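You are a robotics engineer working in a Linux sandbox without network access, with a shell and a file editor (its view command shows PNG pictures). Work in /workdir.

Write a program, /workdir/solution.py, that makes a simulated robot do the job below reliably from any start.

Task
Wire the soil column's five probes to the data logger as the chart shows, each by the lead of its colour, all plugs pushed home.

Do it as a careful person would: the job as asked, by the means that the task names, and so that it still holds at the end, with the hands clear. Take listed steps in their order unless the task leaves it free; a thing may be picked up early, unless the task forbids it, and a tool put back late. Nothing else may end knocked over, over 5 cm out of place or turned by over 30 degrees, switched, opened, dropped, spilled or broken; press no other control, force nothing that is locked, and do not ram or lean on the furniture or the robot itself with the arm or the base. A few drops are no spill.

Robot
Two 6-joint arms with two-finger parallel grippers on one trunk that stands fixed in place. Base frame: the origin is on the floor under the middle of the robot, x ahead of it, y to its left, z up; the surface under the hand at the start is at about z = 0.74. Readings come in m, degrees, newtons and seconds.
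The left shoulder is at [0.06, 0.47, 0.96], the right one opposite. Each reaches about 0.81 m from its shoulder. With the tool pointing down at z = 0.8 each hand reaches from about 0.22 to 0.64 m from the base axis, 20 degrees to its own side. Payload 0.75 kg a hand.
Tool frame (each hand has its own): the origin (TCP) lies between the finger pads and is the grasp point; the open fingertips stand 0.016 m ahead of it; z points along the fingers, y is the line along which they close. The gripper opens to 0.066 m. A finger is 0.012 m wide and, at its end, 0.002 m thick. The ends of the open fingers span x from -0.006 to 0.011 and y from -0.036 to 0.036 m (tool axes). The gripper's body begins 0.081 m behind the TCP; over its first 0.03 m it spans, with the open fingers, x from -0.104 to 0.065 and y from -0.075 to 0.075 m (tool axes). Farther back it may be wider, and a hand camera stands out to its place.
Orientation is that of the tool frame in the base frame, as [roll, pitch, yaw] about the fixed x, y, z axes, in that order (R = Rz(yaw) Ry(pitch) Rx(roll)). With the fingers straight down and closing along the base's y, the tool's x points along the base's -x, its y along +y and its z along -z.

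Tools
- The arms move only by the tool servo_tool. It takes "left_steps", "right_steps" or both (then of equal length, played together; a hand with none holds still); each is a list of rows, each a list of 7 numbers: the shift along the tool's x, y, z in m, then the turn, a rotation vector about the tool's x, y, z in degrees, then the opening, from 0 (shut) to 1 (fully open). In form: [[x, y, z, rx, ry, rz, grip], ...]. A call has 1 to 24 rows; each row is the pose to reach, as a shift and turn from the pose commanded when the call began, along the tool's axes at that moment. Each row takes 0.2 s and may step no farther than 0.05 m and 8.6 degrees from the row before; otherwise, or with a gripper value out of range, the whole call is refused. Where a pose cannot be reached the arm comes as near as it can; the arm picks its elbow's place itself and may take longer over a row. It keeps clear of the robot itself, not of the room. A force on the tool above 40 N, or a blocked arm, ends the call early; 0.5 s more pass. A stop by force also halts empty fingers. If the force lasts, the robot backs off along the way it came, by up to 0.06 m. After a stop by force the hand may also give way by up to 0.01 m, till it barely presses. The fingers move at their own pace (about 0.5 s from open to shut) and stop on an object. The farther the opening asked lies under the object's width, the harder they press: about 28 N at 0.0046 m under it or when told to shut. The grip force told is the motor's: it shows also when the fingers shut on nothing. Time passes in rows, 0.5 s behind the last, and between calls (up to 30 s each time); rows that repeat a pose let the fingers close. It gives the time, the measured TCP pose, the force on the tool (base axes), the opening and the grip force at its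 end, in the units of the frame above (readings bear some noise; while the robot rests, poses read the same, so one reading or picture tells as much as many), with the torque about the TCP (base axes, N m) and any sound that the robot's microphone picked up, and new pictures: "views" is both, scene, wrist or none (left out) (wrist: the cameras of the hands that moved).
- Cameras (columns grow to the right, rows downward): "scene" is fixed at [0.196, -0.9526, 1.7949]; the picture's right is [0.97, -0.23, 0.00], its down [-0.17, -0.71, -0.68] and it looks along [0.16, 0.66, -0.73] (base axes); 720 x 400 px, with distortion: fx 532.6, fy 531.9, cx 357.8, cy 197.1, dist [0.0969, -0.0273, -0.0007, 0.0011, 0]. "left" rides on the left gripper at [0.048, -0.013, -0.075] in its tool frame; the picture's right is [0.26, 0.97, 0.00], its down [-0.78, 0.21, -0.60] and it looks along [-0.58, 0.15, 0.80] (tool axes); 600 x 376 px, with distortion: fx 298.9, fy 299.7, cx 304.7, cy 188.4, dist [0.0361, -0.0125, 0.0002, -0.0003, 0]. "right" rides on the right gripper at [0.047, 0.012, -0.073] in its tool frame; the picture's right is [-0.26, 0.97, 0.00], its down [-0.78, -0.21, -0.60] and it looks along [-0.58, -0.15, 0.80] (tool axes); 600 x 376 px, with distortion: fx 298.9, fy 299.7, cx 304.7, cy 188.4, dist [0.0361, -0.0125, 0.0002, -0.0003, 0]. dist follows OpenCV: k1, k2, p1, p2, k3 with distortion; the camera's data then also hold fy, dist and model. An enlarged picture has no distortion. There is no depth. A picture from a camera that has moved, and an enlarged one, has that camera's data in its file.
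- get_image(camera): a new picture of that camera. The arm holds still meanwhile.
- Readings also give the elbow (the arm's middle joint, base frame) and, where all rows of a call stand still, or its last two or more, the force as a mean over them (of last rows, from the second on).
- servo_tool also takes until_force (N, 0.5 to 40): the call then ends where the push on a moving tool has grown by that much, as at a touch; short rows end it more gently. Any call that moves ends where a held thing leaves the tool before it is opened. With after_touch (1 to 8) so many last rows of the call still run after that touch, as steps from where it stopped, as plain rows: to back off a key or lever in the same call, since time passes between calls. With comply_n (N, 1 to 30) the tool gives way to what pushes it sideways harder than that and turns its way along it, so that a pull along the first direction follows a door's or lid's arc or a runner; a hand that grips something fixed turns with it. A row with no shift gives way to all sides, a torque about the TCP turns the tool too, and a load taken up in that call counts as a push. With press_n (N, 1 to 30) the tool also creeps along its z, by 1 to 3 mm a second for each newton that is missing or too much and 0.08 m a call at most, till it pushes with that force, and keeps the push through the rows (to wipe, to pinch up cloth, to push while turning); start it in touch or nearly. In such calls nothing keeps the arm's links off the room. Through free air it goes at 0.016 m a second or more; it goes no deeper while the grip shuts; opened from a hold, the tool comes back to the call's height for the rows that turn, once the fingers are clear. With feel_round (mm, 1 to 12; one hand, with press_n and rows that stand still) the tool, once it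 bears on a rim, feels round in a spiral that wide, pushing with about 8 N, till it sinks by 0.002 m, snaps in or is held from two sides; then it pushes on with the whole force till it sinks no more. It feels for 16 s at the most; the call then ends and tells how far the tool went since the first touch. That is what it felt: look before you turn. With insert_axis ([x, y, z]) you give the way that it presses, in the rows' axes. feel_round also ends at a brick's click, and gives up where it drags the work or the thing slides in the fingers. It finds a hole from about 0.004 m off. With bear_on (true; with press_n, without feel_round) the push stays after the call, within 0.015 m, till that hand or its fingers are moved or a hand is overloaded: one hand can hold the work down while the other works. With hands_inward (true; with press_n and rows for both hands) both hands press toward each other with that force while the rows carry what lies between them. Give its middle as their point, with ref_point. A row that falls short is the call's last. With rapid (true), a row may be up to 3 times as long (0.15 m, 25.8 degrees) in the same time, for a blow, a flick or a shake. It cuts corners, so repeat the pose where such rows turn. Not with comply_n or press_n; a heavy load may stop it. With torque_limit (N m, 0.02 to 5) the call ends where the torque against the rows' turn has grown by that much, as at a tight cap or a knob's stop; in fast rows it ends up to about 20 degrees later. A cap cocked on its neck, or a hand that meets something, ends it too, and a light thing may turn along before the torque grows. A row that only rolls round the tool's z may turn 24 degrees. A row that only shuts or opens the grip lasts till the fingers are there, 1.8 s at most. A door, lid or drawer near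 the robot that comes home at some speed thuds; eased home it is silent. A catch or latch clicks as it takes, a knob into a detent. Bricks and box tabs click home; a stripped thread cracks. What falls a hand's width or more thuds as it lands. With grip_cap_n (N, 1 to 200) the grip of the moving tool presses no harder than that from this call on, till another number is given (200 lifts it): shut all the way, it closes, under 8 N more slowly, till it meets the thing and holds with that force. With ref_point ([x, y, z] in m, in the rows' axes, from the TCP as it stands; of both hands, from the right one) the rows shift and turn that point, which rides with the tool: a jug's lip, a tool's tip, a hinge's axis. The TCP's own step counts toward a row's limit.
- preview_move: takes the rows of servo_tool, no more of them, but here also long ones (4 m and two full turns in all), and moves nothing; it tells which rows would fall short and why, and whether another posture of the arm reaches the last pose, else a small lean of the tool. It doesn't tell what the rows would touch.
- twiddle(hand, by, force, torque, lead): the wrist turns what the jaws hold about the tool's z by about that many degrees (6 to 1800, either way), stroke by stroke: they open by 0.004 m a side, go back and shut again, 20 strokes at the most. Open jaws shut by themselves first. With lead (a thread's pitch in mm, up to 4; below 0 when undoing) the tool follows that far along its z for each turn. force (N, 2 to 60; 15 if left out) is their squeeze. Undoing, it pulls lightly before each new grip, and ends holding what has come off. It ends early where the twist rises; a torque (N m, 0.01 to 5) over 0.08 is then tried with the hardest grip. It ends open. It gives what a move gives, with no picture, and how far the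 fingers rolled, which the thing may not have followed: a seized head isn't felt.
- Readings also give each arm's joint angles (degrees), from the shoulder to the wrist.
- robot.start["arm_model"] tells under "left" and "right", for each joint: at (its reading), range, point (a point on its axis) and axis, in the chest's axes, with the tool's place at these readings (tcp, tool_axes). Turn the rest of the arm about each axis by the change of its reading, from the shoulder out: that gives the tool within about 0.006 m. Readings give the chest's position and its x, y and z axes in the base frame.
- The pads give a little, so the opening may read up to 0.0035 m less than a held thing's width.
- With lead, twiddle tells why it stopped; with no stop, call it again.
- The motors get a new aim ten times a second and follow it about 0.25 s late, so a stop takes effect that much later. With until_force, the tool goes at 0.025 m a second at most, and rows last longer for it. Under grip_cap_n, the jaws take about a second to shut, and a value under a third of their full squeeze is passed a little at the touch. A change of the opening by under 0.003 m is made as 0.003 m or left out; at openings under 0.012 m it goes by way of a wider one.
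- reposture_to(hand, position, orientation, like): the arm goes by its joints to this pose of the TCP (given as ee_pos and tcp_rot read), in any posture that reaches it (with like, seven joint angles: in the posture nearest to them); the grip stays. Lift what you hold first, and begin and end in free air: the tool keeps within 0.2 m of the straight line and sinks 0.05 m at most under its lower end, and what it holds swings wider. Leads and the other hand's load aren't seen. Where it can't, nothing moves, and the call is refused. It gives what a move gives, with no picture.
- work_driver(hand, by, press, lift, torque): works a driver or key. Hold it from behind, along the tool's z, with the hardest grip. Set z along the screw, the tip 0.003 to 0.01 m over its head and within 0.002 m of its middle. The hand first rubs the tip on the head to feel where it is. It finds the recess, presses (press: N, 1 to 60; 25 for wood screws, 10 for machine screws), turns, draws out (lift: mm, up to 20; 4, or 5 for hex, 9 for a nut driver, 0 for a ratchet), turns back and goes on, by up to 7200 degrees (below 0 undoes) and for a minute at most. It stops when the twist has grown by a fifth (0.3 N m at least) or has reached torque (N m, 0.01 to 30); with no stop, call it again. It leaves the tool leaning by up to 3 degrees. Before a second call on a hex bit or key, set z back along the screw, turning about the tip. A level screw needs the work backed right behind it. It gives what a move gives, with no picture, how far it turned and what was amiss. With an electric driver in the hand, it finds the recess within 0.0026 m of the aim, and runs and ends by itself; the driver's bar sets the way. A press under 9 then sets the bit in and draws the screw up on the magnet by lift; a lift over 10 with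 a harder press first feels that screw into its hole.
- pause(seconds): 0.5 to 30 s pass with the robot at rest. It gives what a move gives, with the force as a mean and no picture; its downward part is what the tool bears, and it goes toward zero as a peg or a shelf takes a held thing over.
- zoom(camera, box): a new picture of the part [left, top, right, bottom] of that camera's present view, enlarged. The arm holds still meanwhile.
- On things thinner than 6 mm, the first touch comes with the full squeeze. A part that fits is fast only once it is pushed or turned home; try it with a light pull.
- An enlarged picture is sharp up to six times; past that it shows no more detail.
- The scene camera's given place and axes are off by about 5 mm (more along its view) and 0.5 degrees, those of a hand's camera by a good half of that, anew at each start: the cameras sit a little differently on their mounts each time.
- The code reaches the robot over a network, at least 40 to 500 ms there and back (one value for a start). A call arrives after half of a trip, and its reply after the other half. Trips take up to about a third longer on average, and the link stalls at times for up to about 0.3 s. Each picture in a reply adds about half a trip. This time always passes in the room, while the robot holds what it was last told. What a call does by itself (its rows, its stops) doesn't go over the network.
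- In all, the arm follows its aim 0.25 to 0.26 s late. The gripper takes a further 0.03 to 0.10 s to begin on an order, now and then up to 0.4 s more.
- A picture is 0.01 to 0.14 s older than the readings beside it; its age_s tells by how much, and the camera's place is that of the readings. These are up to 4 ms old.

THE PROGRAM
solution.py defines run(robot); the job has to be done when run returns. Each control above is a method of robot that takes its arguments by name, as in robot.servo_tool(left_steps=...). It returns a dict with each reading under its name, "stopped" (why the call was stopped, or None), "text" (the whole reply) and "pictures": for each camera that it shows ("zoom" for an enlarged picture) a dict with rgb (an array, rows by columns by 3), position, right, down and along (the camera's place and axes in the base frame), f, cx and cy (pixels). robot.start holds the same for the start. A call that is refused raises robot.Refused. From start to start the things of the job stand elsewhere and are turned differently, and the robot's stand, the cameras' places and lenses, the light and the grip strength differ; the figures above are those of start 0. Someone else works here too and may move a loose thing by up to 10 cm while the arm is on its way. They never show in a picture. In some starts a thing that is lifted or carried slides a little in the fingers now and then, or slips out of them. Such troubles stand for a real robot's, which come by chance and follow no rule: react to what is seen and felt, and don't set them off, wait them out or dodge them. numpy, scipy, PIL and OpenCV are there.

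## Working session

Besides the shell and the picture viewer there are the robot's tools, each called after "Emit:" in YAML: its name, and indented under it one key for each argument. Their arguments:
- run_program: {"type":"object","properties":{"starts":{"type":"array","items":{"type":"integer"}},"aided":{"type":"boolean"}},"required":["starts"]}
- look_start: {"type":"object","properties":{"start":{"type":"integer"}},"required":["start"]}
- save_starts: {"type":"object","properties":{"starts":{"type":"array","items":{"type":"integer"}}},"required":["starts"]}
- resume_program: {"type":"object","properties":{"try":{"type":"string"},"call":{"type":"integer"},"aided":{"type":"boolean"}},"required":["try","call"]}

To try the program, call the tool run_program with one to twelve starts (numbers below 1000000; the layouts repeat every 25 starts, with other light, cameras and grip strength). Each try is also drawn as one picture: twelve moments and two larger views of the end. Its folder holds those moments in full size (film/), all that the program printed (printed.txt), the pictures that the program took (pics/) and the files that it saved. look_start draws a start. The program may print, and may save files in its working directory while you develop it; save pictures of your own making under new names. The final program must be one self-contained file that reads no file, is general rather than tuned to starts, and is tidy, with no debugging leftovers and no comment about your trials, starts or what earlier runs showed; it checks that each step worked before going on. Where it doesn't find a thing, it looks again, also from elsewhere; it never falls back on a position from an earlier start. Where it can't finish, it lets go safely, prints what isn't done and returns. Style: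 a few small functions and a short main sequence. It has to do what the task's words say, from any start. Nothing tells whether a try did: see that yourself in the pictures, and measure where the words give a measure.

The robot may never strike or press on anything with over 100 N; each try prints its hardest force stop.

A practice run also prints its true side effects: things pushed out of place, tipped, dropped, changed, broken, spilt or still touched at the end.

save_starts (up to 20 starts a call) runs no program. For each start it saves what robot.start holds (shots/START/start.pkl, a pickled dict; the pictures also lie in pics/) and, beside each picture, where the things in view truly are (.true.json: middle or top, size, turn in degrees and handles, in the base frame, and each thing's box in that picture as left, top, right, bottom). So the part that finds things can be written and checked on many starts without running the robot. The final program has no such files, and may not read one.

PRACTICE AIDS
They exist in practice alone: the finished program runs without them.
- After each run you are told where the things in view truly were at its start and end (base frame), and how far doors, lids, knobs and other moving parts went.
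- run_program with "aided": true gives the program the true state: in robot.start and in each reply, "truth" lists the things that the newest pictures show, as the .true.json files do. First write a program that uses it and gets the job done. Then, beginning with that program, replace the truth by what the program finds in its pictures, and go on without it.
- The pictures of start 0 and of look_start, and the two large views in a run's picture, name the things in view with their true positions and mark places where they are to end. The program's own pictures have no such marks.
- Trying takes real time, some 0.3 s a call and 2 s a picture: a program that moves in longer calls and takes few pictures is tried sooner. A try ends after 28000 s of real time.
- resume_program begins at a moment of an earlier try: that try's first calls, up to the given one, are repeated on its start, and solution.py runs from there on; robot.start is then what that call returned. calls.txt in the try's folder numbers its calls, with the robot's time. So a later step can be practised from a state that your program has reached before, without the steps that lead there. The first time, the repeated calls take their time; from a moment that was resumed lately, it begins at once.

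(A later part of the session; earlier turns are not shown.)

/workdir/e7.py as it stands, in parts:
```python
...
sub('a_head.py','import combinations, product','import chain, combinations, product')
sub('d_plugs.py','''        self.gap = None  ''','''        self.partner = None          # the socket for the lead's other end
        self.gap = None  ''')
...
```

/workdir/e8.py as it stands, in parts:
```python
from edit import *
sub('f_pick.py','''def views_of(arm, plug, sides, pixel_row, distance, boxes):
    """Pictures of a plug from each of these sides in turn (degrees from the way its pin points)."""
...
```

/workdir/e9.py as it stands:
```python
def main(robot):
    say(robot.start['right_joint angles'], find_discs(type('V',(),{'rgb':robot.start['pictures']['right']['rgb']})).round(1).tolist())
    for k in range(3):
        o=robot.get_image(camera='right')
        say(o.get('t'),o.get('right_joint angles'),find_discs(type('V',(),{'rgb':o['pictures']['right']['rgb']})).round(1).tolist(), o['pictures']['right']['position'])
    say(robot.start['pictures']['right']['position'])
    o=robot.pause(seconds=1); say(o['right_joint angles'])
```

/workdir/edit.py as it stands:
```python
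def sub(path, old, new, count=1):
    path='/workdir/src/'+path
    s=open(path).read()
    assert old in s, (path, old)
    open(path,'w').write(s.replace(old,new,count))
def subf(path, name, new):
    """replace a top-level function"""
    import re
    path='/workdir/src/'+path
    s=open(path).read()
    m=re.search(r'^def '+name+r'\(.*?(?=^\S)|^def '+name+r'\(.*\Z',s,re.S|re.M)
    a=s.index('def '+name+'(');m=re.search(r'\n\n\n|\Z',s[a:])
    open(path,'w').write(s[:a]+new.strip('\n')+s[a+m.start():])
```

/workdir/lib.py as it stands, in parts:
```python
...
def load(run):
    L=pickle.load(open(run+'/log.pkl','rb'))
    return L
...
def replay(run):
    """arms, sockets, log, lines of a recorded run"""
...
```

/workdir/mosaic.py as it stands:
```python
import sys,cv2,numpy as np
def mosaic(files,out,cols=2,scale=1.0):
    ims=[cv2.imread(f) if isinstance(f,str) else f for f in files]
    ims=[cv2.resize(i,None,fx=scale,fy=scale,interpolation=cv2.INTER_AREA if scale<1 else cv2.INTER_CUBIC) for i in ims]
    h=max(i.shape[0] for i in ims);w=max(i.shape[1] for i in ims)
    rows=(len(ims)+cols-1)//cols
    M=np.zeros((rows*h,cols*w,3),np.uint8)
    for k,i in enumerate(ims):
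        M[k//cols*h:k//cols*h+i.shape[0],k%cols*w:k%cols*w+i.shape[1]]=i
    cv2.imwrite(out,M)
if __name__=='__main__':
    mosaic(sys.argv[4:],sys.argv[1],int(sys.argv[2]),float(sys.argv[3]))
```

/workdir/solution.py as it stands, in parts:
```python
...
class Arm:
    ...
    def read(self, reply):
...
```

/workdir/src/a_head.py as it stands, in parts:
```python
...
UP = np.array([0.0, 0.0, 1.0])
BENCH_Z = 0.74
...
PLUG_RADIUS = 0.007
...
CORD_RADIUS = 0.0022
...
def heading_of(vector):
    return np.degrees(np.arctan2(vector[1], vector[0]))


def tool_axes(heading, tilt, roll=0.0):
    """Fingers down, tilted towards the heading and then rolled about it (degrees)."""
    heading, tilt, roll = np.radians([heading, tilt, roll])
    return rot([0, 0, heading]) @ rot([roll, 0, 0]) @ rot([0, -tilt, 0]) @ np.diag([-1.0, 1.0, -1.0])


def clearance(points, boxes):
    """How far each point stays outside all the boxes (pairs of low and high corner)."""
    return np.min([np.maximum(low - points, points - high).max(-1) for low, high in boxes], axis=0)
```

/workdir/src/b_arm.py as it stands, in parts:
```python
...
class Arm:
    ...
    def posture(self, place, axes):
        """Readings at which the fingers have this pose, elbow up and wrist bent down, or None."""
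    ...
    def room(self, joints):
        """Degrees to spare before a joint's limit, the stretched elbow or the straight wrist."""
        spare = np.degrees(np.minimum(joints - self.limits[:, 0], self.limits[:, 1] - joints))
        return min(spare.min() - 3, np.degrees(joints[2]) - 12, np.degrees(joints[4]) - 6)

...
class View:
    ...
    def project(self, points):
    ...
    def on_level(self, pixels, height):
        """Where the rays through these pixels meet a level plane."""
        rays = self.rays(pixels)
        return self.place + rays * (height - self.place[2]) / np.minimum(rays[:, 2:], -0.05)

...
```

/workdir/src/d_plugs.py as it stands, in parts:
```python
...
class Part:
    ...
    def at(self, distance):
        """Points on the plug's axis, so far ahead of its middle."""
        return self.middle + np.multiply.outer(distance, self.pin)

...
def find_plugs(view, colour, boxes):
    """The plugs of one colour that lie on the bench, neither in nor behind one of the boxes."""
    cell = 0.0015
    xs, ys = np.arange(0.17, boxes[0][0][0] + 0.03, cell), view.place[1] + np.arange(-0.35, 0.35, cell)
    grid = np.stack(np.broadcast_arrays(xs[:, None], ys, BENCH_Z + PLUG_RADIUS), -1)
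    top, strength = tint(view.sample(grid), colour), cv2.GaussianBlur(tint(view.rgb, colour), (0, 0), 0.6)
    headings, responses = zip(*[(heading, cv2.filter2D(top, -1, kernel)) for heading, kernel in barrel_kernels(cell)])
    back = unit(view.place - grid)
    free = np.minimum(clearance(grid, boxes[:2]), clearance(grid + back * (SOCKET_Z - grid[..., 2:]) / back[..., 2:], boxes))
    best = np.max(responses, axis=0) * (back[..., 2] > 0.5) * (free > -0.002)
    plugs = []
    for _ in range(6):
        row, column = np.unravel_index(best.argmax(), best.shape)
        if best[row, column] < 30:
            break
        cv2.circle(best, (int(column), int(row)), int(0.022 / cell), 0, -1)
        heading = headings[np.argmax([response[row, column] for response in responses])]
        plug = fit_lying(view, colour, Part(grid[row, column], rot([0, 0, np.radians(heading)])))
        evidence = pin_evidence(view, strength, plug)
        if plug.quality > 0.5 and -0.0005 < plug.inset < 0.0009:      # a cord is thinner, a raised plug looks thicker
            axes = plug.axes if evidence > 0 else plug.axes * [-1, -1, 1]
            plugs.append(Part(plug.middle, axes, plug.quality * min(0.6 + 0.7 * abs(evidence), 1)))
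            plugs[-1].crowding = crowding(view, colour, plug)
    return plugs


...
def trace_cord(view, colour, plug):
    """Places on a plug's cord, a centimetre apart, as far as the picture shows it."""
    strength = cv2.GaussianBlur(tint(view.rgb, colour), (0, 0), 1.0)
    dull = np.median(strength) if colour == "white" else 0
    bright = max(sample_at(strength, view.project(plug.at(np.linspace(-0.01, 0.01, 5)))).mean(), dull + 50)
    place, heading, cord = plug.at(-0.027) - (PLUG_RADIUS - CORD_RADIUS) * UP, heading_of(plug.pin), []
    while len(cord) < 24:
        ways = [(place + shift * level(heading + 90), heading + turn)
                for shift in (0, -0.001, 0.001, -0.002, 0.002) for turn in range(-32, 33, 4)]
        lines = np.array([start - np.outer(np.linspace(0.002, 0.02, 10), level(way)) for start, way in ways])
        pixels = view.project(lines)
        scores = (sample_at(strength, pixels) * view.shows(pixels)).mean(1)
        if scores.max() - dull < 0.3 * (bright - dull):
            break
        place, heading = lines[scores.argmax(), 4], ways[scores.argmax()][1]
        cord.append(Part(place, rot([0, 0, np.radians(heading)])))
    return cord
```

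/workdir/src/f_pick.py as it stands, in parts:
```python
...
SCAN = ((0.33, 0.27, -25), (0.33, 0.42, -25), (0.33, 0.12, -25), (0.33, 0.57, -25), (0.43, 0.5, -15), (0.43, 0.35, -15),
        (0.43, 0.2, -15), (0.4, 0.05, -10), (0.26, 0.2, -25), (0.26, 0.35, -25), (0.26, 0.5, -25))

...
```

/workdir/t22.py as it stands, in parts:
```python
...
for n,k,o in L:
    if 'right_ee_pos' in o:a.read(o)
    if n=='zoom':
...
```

View /workdir/v/a.png

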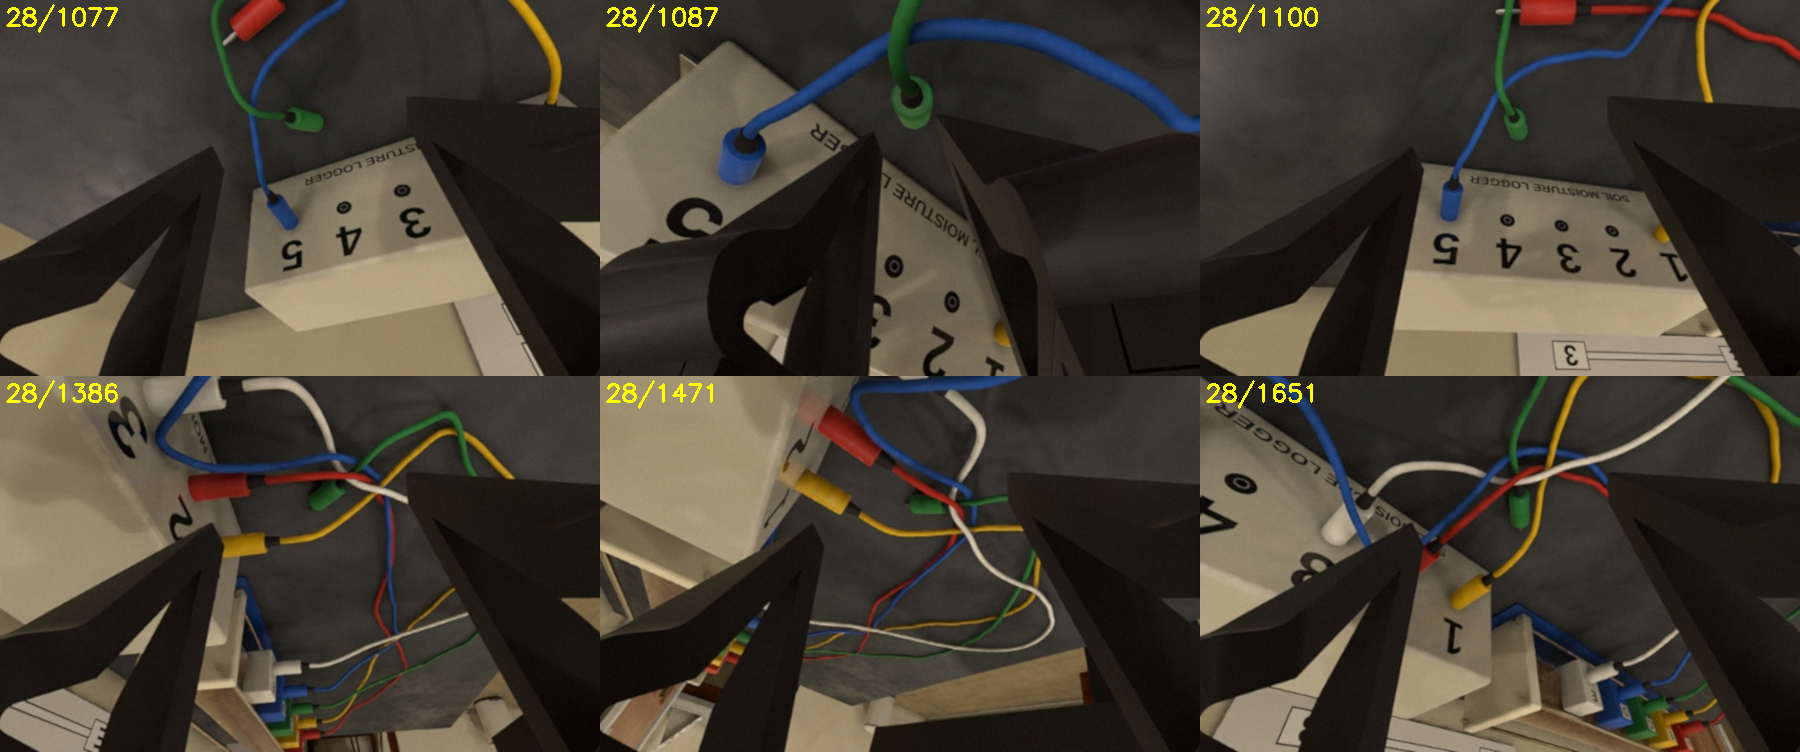

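```bash
cd /workdir; cat > t53.py <<'E'
import glob,re,sys,pickle,numpy as np
for f in sorted(sum([glob.glob(a) for a in sys.argv[1:]],[])):
    L=None;ls=[l for l in open(f+'/out.txt')]
    for i,l in enumerate(ls):
        m=re.match(r'   (\d+) ([lr]) to \[(.*?)\] err \[(.*?)\]',l)
        if m and np.linalg.norm(np.array(m[4].split(),float))>22:
            if i+1<len(ls) and m[3] in ls[i+1]: continue
            if L is None: L=pickle.load(open(f+'/log.pkl','rb'))
            o=L[int(m[1])][2];s='left' if m[2]=='l' else 'right'
            print(f[5:],m[1],m[2],m[3],'|',m[4],o[s+'_joint angles'],o[s+'_width'],(o['stopped'] or '')[28:70])
E
python t53.py 'runs/02[56]_*'; python - <<'E'
import pickle
L=pickle.load(open('/workdir/runs/026_start27/log.pkl','rb'))
for s in('left','right'): print(L[0][2]['arm_model'][s]['range'])
print([l[2]['text'][:400] for l in L if l[0]=='preview_move'][:2])
E
```

```text
025_start14 965 r  0.3181 -0.2441  0.8432 |  -9.7  -2.6 -21.5 [46.7, 21.7, 0.0, 111.6, -13.3, 62.6, 153.9] 0.0127 
026_start27 803 r  0.5328 -0.0184  0.8475 | -7.4  1.  47.  [43.4, 71.4, 0.0, 1.7, 1.2, 89.8, -5.2] 0.0656 
026_start27 808 r  0.5239 -0.0157  0.8427 | 14.9  5.4 56.1 [44.7, 71.5, 0.0, 1.6, -4.1, 85.5, -18.0] 0.0656 d): the arm was blocked; the commanded pos
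026_start27 810 r  0.33 -0.27  0.98 | 154.3 111.8 -14.4 [30.5, 65.0, 0.0, 1.4, 18.1, 126.6, 36.6] 0.0656 d): the arm was blocked; the commanded pos
026_start27 913 r  0.5175 -0.0086  0.8428 |  -5.5  -3.1 -27.1 [49.1, 54.2, 0.0, 53.5, -17.0, 49.4, -0.3] 0.0656 
026_start27 961 r  0.5333 -0.0185  0.8471 |  -6.6  -5.1 -26.9 [42.8, 55.5, 0.0, 48.8, 2.4, 53.6, -8.9] 0.0656 
026_start27 1019 r  0.5169 -0.0117  0.8431 |  -3.4  -4.2 -25.7 [48.7, 53.4, 0.0, 54.8, -17.0, 48.7, -0.1] 0.0656 
026_start28 1667 r  0.4981 -0.112   0.8493 |  -0.5  -6.  -25.6 [38.7, 52.7, 0.0, 50.7, -0.9, 75.0, -9.3] 0.0125 
026_start28 1668 r  0.4435 -0.2612  0.845  | 12.9 58.3 11.3 [38.4, 28.9, 0.0, 89.0, -13.7, 55.6, 84.7] 0.0125 d): the force on the tool passed its limit
026_start35 1207 r  0.4235 -0.1281  0.8426 |  -6.6 -14.5 -71.  [47.5, 47.8, 0.0, 73.1, -12.2, 69.7, 124.1] 0.013 ): the force on the tool passed its limit 
[[-175.0, 175.0], [-104.0, 70.0], [0.0, 0.0], [2.0, 178.0], [-175.0, 175.0], [-105.0, 126.0], [-175.0, 175.0]]
[[-175.0, 175.0], [-104.0, 70.0], [0.0, 0.0], [2.0, 178.0], [-175.0, 175.0], [-105.0, 126.0], [-175.0, 175.0]]
['every row is in reach', 'every row is in reach']
```

```bash
cd /workdir; cat > t54.py <<'E'
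from lib import *
arms,socks,L,lines=replay('runs/026_start27')
for side in arms:
    arm=arms[side]
    for x,y,t in SCAN:
        j=arm.posture(np.array([x,y*arm.sign,0.98]),tool_axes(0,t))
        print(side,x,y,t,None if j is None else (np.degrees(j).round(0),round(arm.room(j),1)))
for c in range(797,804): 
    if 'right_joint angles' in L[c][2]: print(c,L[c][0],L[c][2]['right_joint angles'],L[c][2]['right_ee_pos'])
E
python t54.py
```

```text
left 0.33 0.27 -25 (array([29., 11., 95., 13., 97., 29.]), np.float64(26.1))
left 0.33 0.42 -25 (array([  8.,   3., 106.,   4.,  97.,   8.]), np.float64(26.2))
left 0.33 0.12 -25 (array([ 45.,  29.,  67.,  18., 103.,  46.]), np.float64(20.4))
left 0.33 0.57 -25 (array([-16.,   4., 104.,  -6.,  97., -14.]), np.float64(26.3))
left 0.43 0.5 -15 (array([-4., 14., 89., -0., 93., -3.]), np.float64(29.7))
left 0.43 0.35 -15 (array([16., 17., 85.,  5., 94., 16.]), np.float64(28.8))
left 0.43 0.2 -15 (array([ 33.,  30.,  64.,   9., 100.,  34.]), np.float64(23.0))
left 0.4 0.05 -10 (array([ 48.,  52.,  22.,   9., 113.,  52.]), np.float64(10.2))
left 0.26 0.2 -25 (array([44.,  9., 98., 18., 93., 42.]), np.float64(30.5))
left 0.26 0.35 -25 (array([ 23.,  -6., 117.,  10.,  94.,  22.]), np.float64(29.3))
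left 0.26 0.5 -25 (array([ -6., -10., 121.,  -2.,  95.,  -5.]), np.float64(27.9))
right 0.33 0.27 -25 (array([29., 11., 94., 11., 97., 28.]), np.float64(26.4))
right 0.33 0.42 -25 (array([  8.,   3., 106.,   2.,  96.,   7.]), np.float64(26.6))
right 0.33 0.12 -25 (array([ 45.,  30.,  66.,  16., 102.,  45.]), np.float64(20.8))
right 0.33 0.57 -25 (array([-16.,   5., 103.,  -8.,  96., -15.]), np.float64(26.7))
right 0.43 0.5 -15 (array([-4., 14., 88., -2., 93., -4.]), np.float64(30.1))
right 0.43 0.35 -15 (array([16., 17., 84.,  3., 94., 15.]), np.float64(29.2))
right 0.43 0.2 -15 (array([ 33.,  30.,  63.,   7., 100.,  33.]), np.float64(23.4))
right 0.4 0.05 -10 (array([ 48.,  52.,  22.,   7., 112.,  51.]), np.float64(10.0))
right 0.26 0.2 -25 (array([44.,  9., 98., 16., 92., 41.]), np.float64(30.8))
right 0.26 0.35 -25 (array([ 23.,  -6., 116.,   8.,  93.,  21.]), np.float64(29.7))
right 0.26 0.5 -25 (array([ -6., -10., 120.,  -4.,  95.,  -6.]), np.float64(28.3))
798 servo_tool [48.5, 56.6, 0.0, 13.9, 7.1, 116.4, 51.5] [0.4023, -0.0494, 0.9783]
799 pause [48.5, 56.7, 0.0, 13.8, 7.1, 116.4, 51.5] [0.4023, -0.0493, 0.9784]
800 pause [48.5, 56.7, 0.0, 13.7, 7.2, 116.4, 51.5] [0.4023, -0.0492, 0.9784]
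801 pause [48.5, 56.7, 0.0, 13.7, 7.2, 116.4, 51.5] [0.4023, -0.0492, 0.9784]
803 servo_tool [43.4, 71.4, 0.0, 1.7, 1.2, 89.8, -5.2] [0.5283, -0.0206, 0.896]
```

```bash
cd /workdir; python - <<'E'
import sys; sys.path.insert(0,'/workdir')
from edit import *
sub('f_pick.py','(0.4, 0.05, -10)','(0.39, 0.1, -10)')
sub('d_plugs.py','''        if plug.quality > 0.5 and -0.0005 < plug.inset < 0.0009:      # a cord is thinner, a raised plug looks thicker
''','''        right_size = -0.0005 < plug.inset < 0.0009       # a cord is thinner, a raised plug looks thicker
        if plug.quality > 0.5 and right_size and clearance(plug.middle, boxes[:2]) > -0.002:
''')
sub('d_plugs.py','''    place, heading, cord = plug.at(-0.027) - (PLUG_RADIUS - CORD_RADIUS) * UP, heading_of(plug.pin), []
''','''    place = view.on_level(view.project(plug.at(-0.027)), BENCH_Z + PLUG_RADIUS)[0] - (PLUG_RADIUS - CORD_RADIUS) * UP
    heading, cord = heading_of(plug.pin), []
''')
E
cat t48.py | head -40
```

```text
from lib import *
import lib,sys
lib.say=print
arms,socks,L,lines=replay('runs/025_start16')
S={arms[s]:socks[s] for s in arms}
for s in socks.values():
    for k in s: s[k]=Socket(s[k].middle,s[k].axes)
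for k in COLOURS: socks['right'][k].partner=socks['left'][k]
for seated in ((),('yellow','red','green','white')):
  for k in seated: socks['right'][k].gap=0
  for c in (606,):
    v=view_at(arms,L,c);B=obstacles(S);arm=v.arm;arm.may_go=lambda p:True;arm.view=v
    for p in find_plugs(v,'blue',B):
        t=time.time();r=plan_drag(v,'blue',p,socks['right']['blue'],B);print(r and r[1][-1][0],time.time()-t)
        lib.travel=lambda a,p,x:print('   view',p.round(3),x[:,2].round(2));arm.look=lambda:None
        list(views_of(arm,p,(0,45,-45),B,True))
```

```bash
cd /workdir; python t48.py | tail -5; cat src/*.py > solution.py; python -c "import ast;ast.parse(open('/workdir/solution.py').read())"
```

```text
  drag -1 (0, 10, 0, 0.016) plug [ 0.5658 -0.2893  0.7465] cord [ 0.4961 -0.237   0.747 ] spot [ 0.4378 -0.3124  0.7465] 0.0
[ 0.3491 -0.3259  0.7631] 0.1082770824432373
   view [ 0.488 -0.211  0.933] [-0.44  0.3  -0.85]
   view [ 0.566 -0.179  0.933] [-0.09  0.52 -0.85]
   view [ 0.456 -0.289  0.933] [-0.52 -0.09 -0.85]
```

Emit:
run_program:
  starts: [104,107,109,111,112,113,115,119,120,121,124,103]

```text
start 104: the program ran to its end; ended at 1437 s after 999 calls; force stops 0; side effects: none; picture: runs/027_start104/film.png
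truly, at the start (base frame, m): red lead middle [0.491, 0.022, 0.743]; red plug middle [0.5, 0.379, 0.747], turned 1.0 degrees; red plug middle [0.487, -0.336, 0.747], turned -5.0 degrees; yellow lead middle [0.47, 0.081, 0.744]; yellow plug middle [0.508, 0.442, 0.747], turned 2.0 degrees; yellow plug middle [0.436, -0.281, 0.747], turned 175.0 degrees; green lead middle [0.259, 0.009, 0.743]; green plug middle [0.288, 0.373, 0.747], turned 175.0 degrees; green plug middle [0.231, -0.354, 0.747], turned 170.0 degrees; blue lead middle [0.408, 0.145, 0.743]; blue plug middle [0.423, 0.509, 0.747], turned 161.0 degrees; blue plug middle [0.392, -0.22, 0.747], turned 177.0 degrees; white lead middle [0.356, 0.124, 0.743]; white plug middle [0.378, 0.488, 0.747], turned 1.0 degrees; white plug middle [0.333, -0.24, 0.747], turned 176.0 degrees
truly, at the end (base frame, m): red lead middle [0.402, 0.147, 0.757]; red plug middle [0.527, -0.095, 0.795], turned -86.0 degrees; yellow lead middle [0.393, 0.109, 0.762]; yellow plug middle [0.527, -0.05, 0.795], turned 93.0 degrees; green lead middle [0.382, 0.072, 0.762]; green plug middle [0.527, 0.28, 0.795], turned 90.0 degrees; green plug middle [0.527, -0.185, 0.795], turned -91.0 degrees; blue lead middle [0.398, 0.04, 0.763]; blue plug middle [0.527, 0.21, 0.795], turned -35.0 degrees; blue plug middle [0.527, -0.23, 0.795], turned -90.0 degrees; white lead middle [0.351, 0.021, 0.76]; white plug middle [0.527, 0.14, 0.795], turned -71.0 degrees; white plug middle [0.527, -0.14, 0.795], turned 56.0 degrees
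All ten plugs are home.

start 107: the program ran to its end; ended at 1857 s after 1361 calls; force stops 0; side effects: none; picture: runs/027_start107/film.png
truly, at the start (base frame, m): red lead middle [0.376, -0.093, 0.743]; red plug middle [0.359, 0.271, 0.747], turned 13.0 degrees; red plug middle [0.393, -0.458, 0.747], turned 4.0 degrees; yellow lead middle [0.449, 0.108, 0.743]; yellow plug middle [0.46, 0.47, 0.747], turned 2.0 degrees; yellow plug middle [0.444, -0.256, 0.747], turned 4.0 degrees; green lead middle [0.25, 0.011, 0.743]; green plug middle [0.274, 0.375, 0.747], turned 176.0 degrees; blue lead middle [0.464, 0.105, 0.744]; blue plug middle [0.529, 0.463, 0.747], turned 170.0 degrees; blue plug middle [0.399, -0.253, 0.747], turned -10.0 degrees; white lead middle [0.346, 0.002, 0.743]; white plug middle [0.315, 0.366, 0.747], turned 10.0 degrees; white plug middle [0.376, -0.362, 0.747], turned -176.0 degrees
truly, at the end (base frame, m): red lead middle [0.392, 0.108, 0.762]; red plug middle [0.527, 0.37, 0.795], turned -89.0 degrees; red plug middle [0.527, -0.145, 0.795], turned -93.0 degrees; yellow lead middle [0.391, 0.137, 0.756]; yellow plug middle [0.527, 0.3, 0.795], turned 86.0 degrees; yellow plug middle [0.527, -0.1, 0.795], turned -94.0 degrees; green lead middle [0.388, 0.012, 0.758]; green plug middle [0.527, 0.23, 0.795], turned 86.0 degrees; green plug middle [0.527, -0.235, 0.795], turned -91.0 degrees; blue lead middle [0.453, 0.019, 0.756]; blue plug middle [0.512, 0.375, 0.747], turned -9.0 degrees; blue plug middle [0.527, -0.28, 0.795], turned 89.0 degrees; white lead middle [0.437, -0.141, 0.767]; white plug middle [0.527, 0.09, 0.795], turned -89.0 degrees; white plug middle [0.527, -0.19, 0.795],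 turned -88.0 degrees
the hand cannot get at the blue plug
the hand cannot get at the blue plug
the hand cannot get at the blue plug
the hand cannot get at the blue plug
the hand cannot get at the blue plug
the hand cannot get at the blue plug
the hand cannot get at the blue plug
the hand cannot get at the blue plug
the fingers did not close on the red plug alone
the fingers did not close on the red plug alone
Not plugged in: blue at the probes

start 109: the program ran to its end; ended at 1949 s after 1241 calls; force stops 0; side effects: none; picture: runs/027_start109/film.png
truly, at the start (base frame, m): red lead middle [0.454, 0.02, 0.743]; red plug middle [0.436, 0.384, 0.747], turned 12.0 degrees; red plug middle [0.472, -0.345, 0.747], turned 4.0 degrees; yellow lead middle [0.518, 0.107, 0.743]; yellow plug middle [0.514, 0.472, 0.747], turned 2.0 degrees; yellow plug middle [0.523, -0.258, 0.747], turned 168.0 degrees; green lead middle [0.296, 0.059, 0.743]; green plug middle [0.303, 0.423, 0.747], turned 179.0 degrees; green plug middle [0.29, -0.306, 0.747], turned 173.0 degrees; blue lead middle [0.56, -0.012, 0.743]; blue plug middle [0.54, 0.352, 0.747], turned 166.0 degrees; blue plug middle [0.58, -0.377, 0.747], turned -178.0 degrees; white lead middle [0.383, 0.117, 0.743]; white plug middle [0.386, 0.482, 0.747], turned 4.0 degrees; white plug middle [0.379, -0.248, 0.747], turned 179.0 degrees
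truly, at the end (base frame, m): red lead middle [0.479, 0.115, 0.759]; red plug middle [0.577, 0.42, 0.795], turned 88.0 degrees; red plug middle [0.577, -0.095, 0.795], turned -86.0 degrees; yellow lead middle [0.453, 0.155, 0.759]; yellow plug middle [0.577, 0.35, 0.795], turned 87.0 degrees; yellow plug middle [0.577, -0.05, 0.795], turned -90.0 degrees; green lead middle [0.454, 0.072, 0.759]; green plug middle [0.577, 0.28, 0.795], turned 71.0 degrees; green plug middle [0.577, -0.185, 0.795], turned -90.0 degrees; blue lead middle [0.461, -0.023, 0.757]; blue plug middle [0.577, 0.21, 0.795], turned 88.0 degrees; blue plug middle [0.577, -0.23, 0.795], turned -91.0 degrees; white lead middle [0.409, 0.019, 0.756]; white plug middle [0.577, 0.14, 0.795], turned -90.0 degrees; white plug middle [0.577, -0.14, 0.795], turned -92.0 degrees
the red plug has to be gripped the other way round
All ten plugs are home.

start 111: the program ran to its end; ended at 1913 s after 1173 calls; force stops 0; side effects: none; picture: runs/027_start111/film.png
truly, at the start (base frame, m): red lead middle [0.416, -0.098, 0.744]; red plug middle [0.488, 0.245, 0.747], turned -39.0 degrees; red plug middle [0.433, -0.46, 0.747], turned -177.0 degrees; yellow lead middle [0.513, -0.084, 0.743]; yellow plug middle [0.55, 0.278, 0.747], turned -4.0 degrees; yellow plug middle [0.488, -0.445, 0.747], turned 4.0 degrees; green lead middle [0.314, -0.036, 0.743]; green plug middle [0.299, 0.329, 0.747], turned -178.0 degrees; green plug middle [0.331, -0.401, 0.747], turned 177.0 degrees; blue lead middle [0.479, 0.026, 0.743]; blue plug middle [0.439, 0.38, 0.747], turned -173.0 degrees; blue plug middle [0.552, -0.321, 0.747], turned 15.0 degrees; white lead middle [0.416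, 0.006, 0.743]; white plug middle [0.37, 0.367, 0.747], turned -174.0 degrees; white plug middle [0.456, -0.357, 0.747], turned -175.0 degrees
truly, at the end (base frame, m): red lead middle [0.445, 0.109, 0.759]; red plug middle [0.577, 0.37, 0.795], turned 90.0 degrees; red plug middle [0.577, -0.145, 0.795], turned -88.0 degrees; yellow lead middle [0.477, 0.039, 0.758]; yellow plug middle [0.577, 0.3, 0.795], turned 89.0 degrees; yellow plug middle [0.577, -0.1, 0.795], turned -89.0 degrees; green lead middle [0.436, 0.003, 0.756]; green plug middle [0.577, 0.23, 0.795], turned -88.0 degrees; green plug middle [0.577, -0.235, 0.795], turned -94.0 degrees; blue lead middle [0.48, -0.01, 0.758]; blue plug middle [0.577, 0.16, 0.795], turned -92.0 degrees; blue plug middle [0.577, -0.28, 0.795], turned -90.0 degrees; white lead middle [0.445, -0.02, 0.757]; white plug middle [0.577, 0.09, 0.795], turned -90.0 degrees; white plug middle [0.577, -0.19, 0.795], turned -90.0 degrees
the white plug does not show between the fingers
All ten plugs are home.

start 112: the program ran to its end; ended at 1261 s after 956 calls; force stops 0; side effects: none; picture: runs/027_start112/film.png
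truly, at the start (base frame, m): red lead middle [0.46, -0.105, 0.743]; red plug middle [0.436, 0.259, 0.747], turned 176.0 degrees; red plug middle [0.478, -0.47, 0.747], turned 4.0 degrees; yellow lead middle [0.521, 0.059, 0.743]; yellow plug middle [0.524, 0.42, 0.747], turned 3.0 degrees; yellow plug middle [0.419, -0.274, 0.747], turned 137.0 degrees; green lead middle [0.374, 0.108, 0.743]; green plug middle [0.422, 0.47, 0.747], turned 172.0 degrees; green plug middle [0.327, -0.254, 0.747], turned 167.0 degrees; blue lead middle [0.556, -0.114, 0.743]; blue plug middle [0.548, 0.248, 0.747], turned 99.0 degrees; blue plug middle [0.553, -0.476, 0.747], turned 178.0 degrees; white lead middle [0.432, -0.054, 0.744]; white plug middle [0.479, 0.301, 0.747], turned -178.0 degrees; white plug middle [0.364, -0.41, 0.747], turned 170.0 degrees
truly, at the end (base frame, m): red lead middle [0.47, 0.035, 0.76]; red plug middle [0.577, 0.32, 0.795], turned -89.0 degrees; red plug middle [0.577, -0.195, 0.795], turned -89.0 degrees; yellow lead middle [0.501, 0.042, 0.757]; yellow plug middle [0.577, 0.25, 0.795], turned 86.0 degrees; yellow plug middle [0.577, -0.15, 0.795], turned -90.0 degrees; green lead middle [0.452, -0.015, 0.761]; green plug middle [0.577, 0.18, 0.795], turned -90.0 degrees; green plug middle [0.577, -0.285, 0.795], turned -91.0 degrees; blue lead middle [0.512, -0.105, 0.759]; blue plug middle [0.577, 0.11, 0.795], turned -87.0 degrees; blue plug middle [0.577, -0.33, 0.795], turned -94.0 degrees; white lead middle [0.471, -0.104, 0.759]; white plug middle [0.577, 0.04, 0.795], turned -91.0 degrees; white plug middle [0.577, -0.24, 0.795], turned -90.0 degrees
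All ten plugs are home.

start 113: the program ran to its end; ended at 1246 s after 944 calls; force stops 0; side effects: none; picture: runs/027_start113/film.png
truly, at the start (base frame, m): red lead middle [0.5, 0.137, 0.743]; red plug middle [0.549, 0.495, 0.747], turned -5.0 degrees; red plug middle [0.355, -0.183, 0.747], turned 131.0 degrees; yellow lead middle [0.526, 0.056, 0.743]; yellow plug middle [0.514, 0.419, 0.747], turned -173.0 degrees; yellow plug middle [0.525, -0.305, 0.747], turned 14.0 degrees; green lead middle [0.294, -0.053, 0.743]; green plug middle [0.284, 0.312, 0.747], turned -179.0 degrees; green plug middle [0.306, -0.418, 0.747], turned 176.0 degrees; blue lead middle [0.461, -0.026, 0.743]; blue plug middle [0.524, 0.329, 0.751], turned 134.0 degrees; blue plug middle [0.434, -0.391, 0.747], turned 165.0 degrees; white lead middle [0.493, 0.154, 0.745]; white plug middle [0.462, 0.51, 0.747], turned 173.0 degrees; white plug middle [0.547, -0.195, 0.747], turned 2.0 degrees
truly, at the end (base frame, m): red lead middle [0.479, 0.082, 0.759]; red plug middle [0.577, 0.37, 0.795], turned 89.0 degrees; red plug middle [0.577, -0.145, 0.795], turned -92.0 degrees; yellow lead middle [0.496, 0.067, 0.759]; yellow plug middle [0.577, 0.3, 0.795], turned 90.0 degrees; yellow plug middle [0.577, -0.101, 0.795], turned -88.0 degrees; green lead middle [0.435, 0.017, 0.759]; green plug middle [0.577, 0.23, 0.795], turned 89.0 degrees; green plug middle [0.577, -0.235, 0.795], turned -100.0 degrees; blue lead middle [0.447, -0.026, 0.759]; blue plug middle [0.577, 0.16, 0.795], turned -93.0 degrees; blue plug middle [0.577, -0.28, 0.795], turned -91.0 degrees; white lead middle [0.47, 0.047, 0.762]; white plug middle [0.577, 0.09,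 0.795], turned -91.0 degrees; white plug middle [0.577, -0.19, 0.795], turned -90.0 degrees
All ten plugs are home.

start 115: the program ran to its end; ended at 1096 s after 958 calls; force stops 0; side effects: none; picture: runs/027_start115/film.png
truly, at the start (base frame, m): red lead middle [0.371, -0.046, 0.743]; red plug middle [0.388, 0.319, 0.747], turned 6.0 degrees; red plug middle [0.355, -0.41, 0.747], turned -2.0 degrees; yellow lead middle [0.506, 0.063, 0.743]; yellow plug middle [0.519, 0.428, 0.747], turned -1.0 degrees; yellow plug middle [0.493, -0.301, 0.747], turned 166.0 degrees; green lead middle [0.233, 0.106, 0.743]; green plug middle [0.237, 0.471, 0.747], turned 179.0 degrees; green plug middle [0.23, -0.259, 0.747], turned 174.0 degrees; blue lead middle [0.444, 0.178, 0.743]; blue plug middle [0.49, 0.54, 0.747], turned 156.0 degrees; blue plug middle [0.398, -0.184, 0.747], turned 172.0 degrees; white lead middle [0.305, 0.084, 0.743]; white plug middle [0.282, 0.448, 0.747], turned 8.0 degrees; white plug middle [0.325, -0.281, 0.747], turned -177.0 degrees
truly, at the end (base frame, m): red lead middle [0.393, 0.157, 0.759]; red plug middle [0.527, 0.42, 0.795], turned -33.0 degrees; red plug middle [0.527, -0.095, 0.795], turned -89.0 degrees; yellow lead middle [0.432, 0.09, 0.761]; yellow plug middle [0.527, 0.35, 0.795], turned 90.0 degrees; yellow plug middle [0.527, -0.05, 0.795], turned 85.0 degrees; green lead middle [0.389, 0.062, 0.761]; green plug middle [0.526, 0.28, 0.795], turned -88.0 degrees; green plug middle [0.527, -0.185, 0.795], turned -90.0 degrees; blue lead middle [0.439, 0.046, 0.762]; blue plug middle [0.527, 0.21, 0.795], turned 91.0 degrees; blue plug middle [0.527, -0.229, 0.795], turned 93.0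 degrees; white lead middle [0.35, 0.015, 0.759]; white plug middle [0.527, 0.14, 0.795], turned -84.0 degrees; white plug middle [0.527, -0.14, 0.795], turned -93.0 degrees
the yellow plug sits badly in the fingers
All ten plugs are home.

start 119: the program ran to its end; ended at 1681 s after 1406 calls; force stops 0; side effects: none; picture: runs/027_start119/film.png
truly, at the start (base frame, m): red lead middle [0.43, -0.018, 0.743]; red plug middle [0.404, 0.346, 0.747], turned 21.0 degrees; red plug middle [0.457, -0.382, 0.747], turned 5.0 degrees; yellow lead middle [0.53, 0.114, 0.743]; yellow plug middle [0.497, -0.246, 0.747], turned 13.0 degrees; green lead middle [0.364, 0.165, 0.743]; green plug middle [0.395, 0.527, 0.747], turned 179.0 degrees; green plug middle [0.332, -0.197, 0.747], turned 91.0 degrees; blue lead middle [0.505, 0.175, 0.744]; blue plug middle [0.469, 0.525, 0.747], turned -167.0 degrees; blue plug middle [0.55, -0.15, 0.747], turned -26.0 degrees; white lead middle [0.369, 0.022, 0.744]; white plug middle [0.341, 0.383, 0.747], turned 5.0 degrees; white plug middle [0.373, -0.342, 0.747], turned 180.0 degrees
truly, at the end (base frame, m): red lead middle [0.442, 0.158, 0.76]; red plug middle [0.577, 0.42, 0.795], turned -83.0 degrees; red plug middle [0.577, -0.095, 0.795], turned -91.0 degrees; yellow lead middle [0.446, 0.128, 0.759]; yellow plug middle [0.577, 0.35, 0.795], turned 89.0 degrees; yellow plug middle [0.577, -0.05, 0.795], turned -89.0 degrees; green lead middle [0.43, 0.056, 0.76]; green plug middle [0.577, 0.28, 0.795], turned 79.0 degrees; green plug middle [0.576, -0.185, 0.795], turned -92.0 degrees; blue lead middle [0.443, 0.026, 0.758]; blue plug middle [0.577, 0.21, 0.795], turned -33.0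 degrees; blue plug middle [0.577, -0.23, 0.795], turned -94.0 degrees; white lead middle [0.4, -0.01, 0.761]; white plug middle [0.577, 0.14, 0.795], turned -89.0 degrees; white plug middle [0.577, -0.14, 0.795], turned -89.0 degrees
the blue plug sits badly in the fingers
the place is out of reach
the white plug sits badly in the fingers
the white plug does not show between the fingers
the white plug sits badly in the fingers
All ten plugs are home.

start 120: the program ran to its end; ended at 1210 s after 1096 calls; force stops 0; side effects: none; picture: runs/027_start120/film.png
truly, at the start (base frame, m): red lead middle [0.455, -0.036, 0.744]; red plug middle [0.442, 0.325, 0.747], turned -4.0 degrees; red plug middle [0.454, -0.397, 0.747], turned 167.0 degrees; yellow lead middle [0.512, 0.102, 0.743]; yellow plug middle [0.501, 0.465, 0.747], turned 4.0 degrees; yellow plug middle [0.517, -0.261, 0.747], turned 179.0 degrees; green lead middle [0.293, 0.158, 0.743]; green plug middle [0.374, 0.507, 0.747], turned 169.0 degrees; green plug middle [0.242, -0.183, 0.747], turned -162.0 degrees; blue lead middle [0.424, 0.016, 0.743]; blue plug middle [0.439, 0.381, 0.747], turned -6.0 degrees; blue plug middle [0.41, -0.349, 0.747], turned 177.0 degrees; white lead middle [0.285, 0.008, 0.743]; white plug middle [0.239, 0.37, 0.747], turned 10.0 degrees; white plug middle [0.329, -0.355, 0.747], turned -174.0 degrees
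truly, at the end (base frame, m): red lead middle [0.404, 0.141, 0.759]; red plug middle [0.527, 0.42, 0.795], turned -89.0 degrees; red plug middle [0.527, -0.095, 0.795], turned -89.0 degrees; yellow lead middle [0.388, 0.142, 0.757]; yellow plug middle [0.527, 0.35, 0.795], turned 87.0 degrees; yellow plug middle [0.527, -0.05, 0.795], turned -91.0 degrees; green lead middle [0.411, 0.1, 0.763]; green plug middle [0.527, 0.28, 0.795], turned 96.0 degrees; green plug middle [0.527, -0.185, 0.795], turned -91.0 degrees; blue lead middle [0.39, 0.004, 0.759]; blue plug middle [0.527, 0.21, 0.795], turned -88.0 degrees; blue plug middle [0.527, -0.23, 0.795], turned -95.0 degrees; white lead middle [0.355, 0.025, 0.759]; white plug middle [0.527, 0.14, 0.795], turned -89.0 degrees; white plug middle [0.527, -0.14, 0.795], turned -92.0 degrees
All ten plugs are home.

start 121: the program ran to its end; ended at 1142 s after 957 calls; force stops 1, the hardest at 40 N; side effects: none; picture: runs/027_start121/film.png
truly, at the start (base frame, m): red lead middle [0.449, 0.033, 0.743]; red plug middle [0.43, 0.397, 0.747], turned 11.0 degrees; red plug middle [0.468, -0.332, 0.747], turned 4.0 degrees; yellow lead middle [0.474, 0.116, 0.743]; yellow plug middle [0.477, 0.481, 0.747], turned 1.0 degrees; yellow plug middle [0.472, -0.249, 0.747], turned 163.0 degrees; green lead middle [0.29, 0.053, 0.743]; green plug middle [0.253, 0.416, 0.747], turned -174.0 degrees; green plug middle [0.329, -0.31, 0.747], turned -180.0 degrees; blue lead middle [0.4, 0.168, 0.743]; blue plug middle [0.372, 0.532, 0.747], turned 168.0 degrees; blue plug middle [0.428, -0.196, 0.747], turned -176.0 degrees; white lead middle [0.34, 0.144, 0.743]; white plug middle [0.288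, 0.505, 0.747], turned 13.0 degrees; white plug middle [0.39, -0.218, 0.747], turned -173.0 degrees
truly, at the end (base frame, m): red lead middle [0.401, 0.212, 0.758]; red plug middle [0.527, 0.47, 0.795], turned 89.0 degrees; red plug middle [0.527, -0.045, 0.795], turned -90.0 degrees; yellow lead middle [0.401, 0.155, 0.759]; yellow plug middle [0.527, 0.4, 0.795], turned 88.0 degrees; yellow plug middle [0.527, 0.0, 0.795], turned -89.0 degrees; green lead middle [0.378, 0.108, 0.76]; green plug middle [0.527, 0.33, 0.795], turned 88.0 degrees; green plug middle [0.527, -0.135, 0.795], turned -90.0 degrees; blue lead middle [0.405, 0.095, 0.761]; blue plug middle [0.527, 0.26, 0.795], turned 84.0 degrees; blue plug middle [0.527, -0.18, 0.795], turned -90.0 degrees; white lead middle [0.373, 0.107, 0.759]; white plug middle [0.527, 0.19, 0.795], turned 82.0 degrees; white plug middle [0.527, -0.09, 0.795], turned -94.0 degrees
the yellow plug sits badly in the fingers
All ten plugs are home.

start 124: the program ran to its end; ended at 1840 s after 1351 calls; force stops 0; side effects: none; picture: runs/027_start124/film.png
truly, at the start (base frame, m): red lead middle [0.456, 0.065, 0.747]; red plug middle [0.491, 0.418, 0.747], turned 5.0 degrees; red plug middle [0.439, -0.293, 0.747], turned 176.0 degrees; yellow lead middle [0.473, 0.107, 0.744]; yellow plug middle [0.461, 0.468, 0.747], turned -2.0 degrees; yellow plug middle [0.478, -0.254, 0.747], turned 178.0 degrees; green lead middle [0.243, 0.012, 0.743]; green plug middle [0.255, 0.377, 0.747], turned 178.0 degrees; blue lead middle [0.427, 0.22, 0.743]; blue plug middle [0.421, 0.585, 0.747], turned 5.0 degrees; blue plug middle [0.431, -0.145, 0.747], turned -180.0 degrees; white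 lead middle [0.324, 0.165, 0.743]; white plug middle [0.324, 0.53, 0.747], turned 5.0 degrees; white plug middle [0.322, -0.2, 0.747], turned 179.0 degrees
truly, at the end (base frame, m): red lead middle [0.444, 0.175, 0.756]; red plug middle [0.527, 0.47, 0.795], turned -90.0 degrees; red plug middle [0.527, -0.045, 0.795], turned -89.0 degrees; yellow lead middle [0.449, 0.144, 0.758]; yellow plug middle [0.527, 0.4, 0.795], turned 90.0 degrees; yellow plug middle [0.527, 0.0, 0.795], turned -88.0 degrees; green lead middle [0.38, 0.112, 0.759]; green plug middle [0.527, 0.33, 0.795], turned 89.0 degrees; green plug middle [0.527, -0.135, 0.795], turned -90.0 degrees; blue lead middle [0.401, 0.088, 0.761]; blue plug middle [0.527, 0.26, 0.795], turned 93.0 degrees; blue plug middle [0.527, -0.18, 0.795], turned -88.0 degrees; white lead middle [0.354, 0.073, 0.758]; white plug middle [0.527, 0.19, 0.795], turned -87.0 degrees; white plug middle [0.527, -0.09, 0.795], turned -97.0 degrees
the yellow plug sits badly in the fingers
All ten plugs are home.

start 103: the program ran to its end; ended at 2335 s after 1769 calls; force stops 0; side effects: none; picture: runs/027_start103/film.png
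truly, at the start (base frame, m): red lead middle [0.529, 0.14, 0.743]; red plug middle [0.571, 0.5, 0.747], turned -6.0 degrees; red plug middle [0.487, -0.219, 0.747], turned -178.0 degrees; yellow lead middle [0.48, 0.042, 0.744]; yellow plug middle [0.535, 0.402, 0.747], turned 172.0 degrees; yellow plug middle [0.432, -0.319, 0.747], turned -8.0 degrees; green lead middle [0.372, 0.107, 0.743]; green plug middle [0.416, 0.469, 0.747], turned -6.0 degrees; green plug middle [0.263, -0.23, 0.747], turned 138.0 degrees; blue lead middle [0.502, 0.054, 0.744]; blue plug middle [0.456, 0.411, 0.747], turned -177.0 degrees; blue plug middle [0.56, -0.3, 0.747], turned 4.0 degrees; white lead middle [0.319, 0.025, 0.743]; white plug middle [0.285, 0.388, 0.747], turned 5.0 degrees; white plug middle [0.348, -0.339, 0.747], turned 179.0 degrees
truly, at the end (base frame, m): red lead middle [0.473, 0.119, 0.753]; red plug middle [0.59, 0.397, 0.747], turned 148.0 degrees; red plug middle [0.577, -0.145, 0.795], turned 90.0 degrees; yellow lead middle [0.479, 0.044, 0.762]; yellow plug middle [0.577, 0.3, 0.795], turned -89.0 degrees; yellow plug middle [0.577, -0.1, 0.795], turned -89.0 degrees; green lead middle [0.45, -0.002, 0.76]; green plug middle [0.577, 0.23, 0.795], turned 87.0 degrees; green plug middle [0.577, -0.235, 0.795], turned 90.0 degrees; blue lead middle [0.474, -0.021, 0.756]; blue plug middle [0.577, 0.16, 0.795], turned -90.0 degrees; blue plug middle [0.577, -0.28, 0.795], turned 91.0 degrees; white lead middle [0.403, -0.066, 0.756]; white plug middle [0.577, 0.09, 0.795], turned -90.0 degrees; white plug middle [0.577, -0.19, 0.795], turned -91.0 degrees
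the left hand finds no more plugs
the red plug does not show between the fingers
the yellow plug does not show between the fingers
the hand cannot get at the red plug
the hand cannot get at the red plug
the hand cannot get at the red plug
the hand cannot get at the red plug
the hand cannot get at the red plug
the hand cannot get at the red plug
Not plugged in: red at the probes
```

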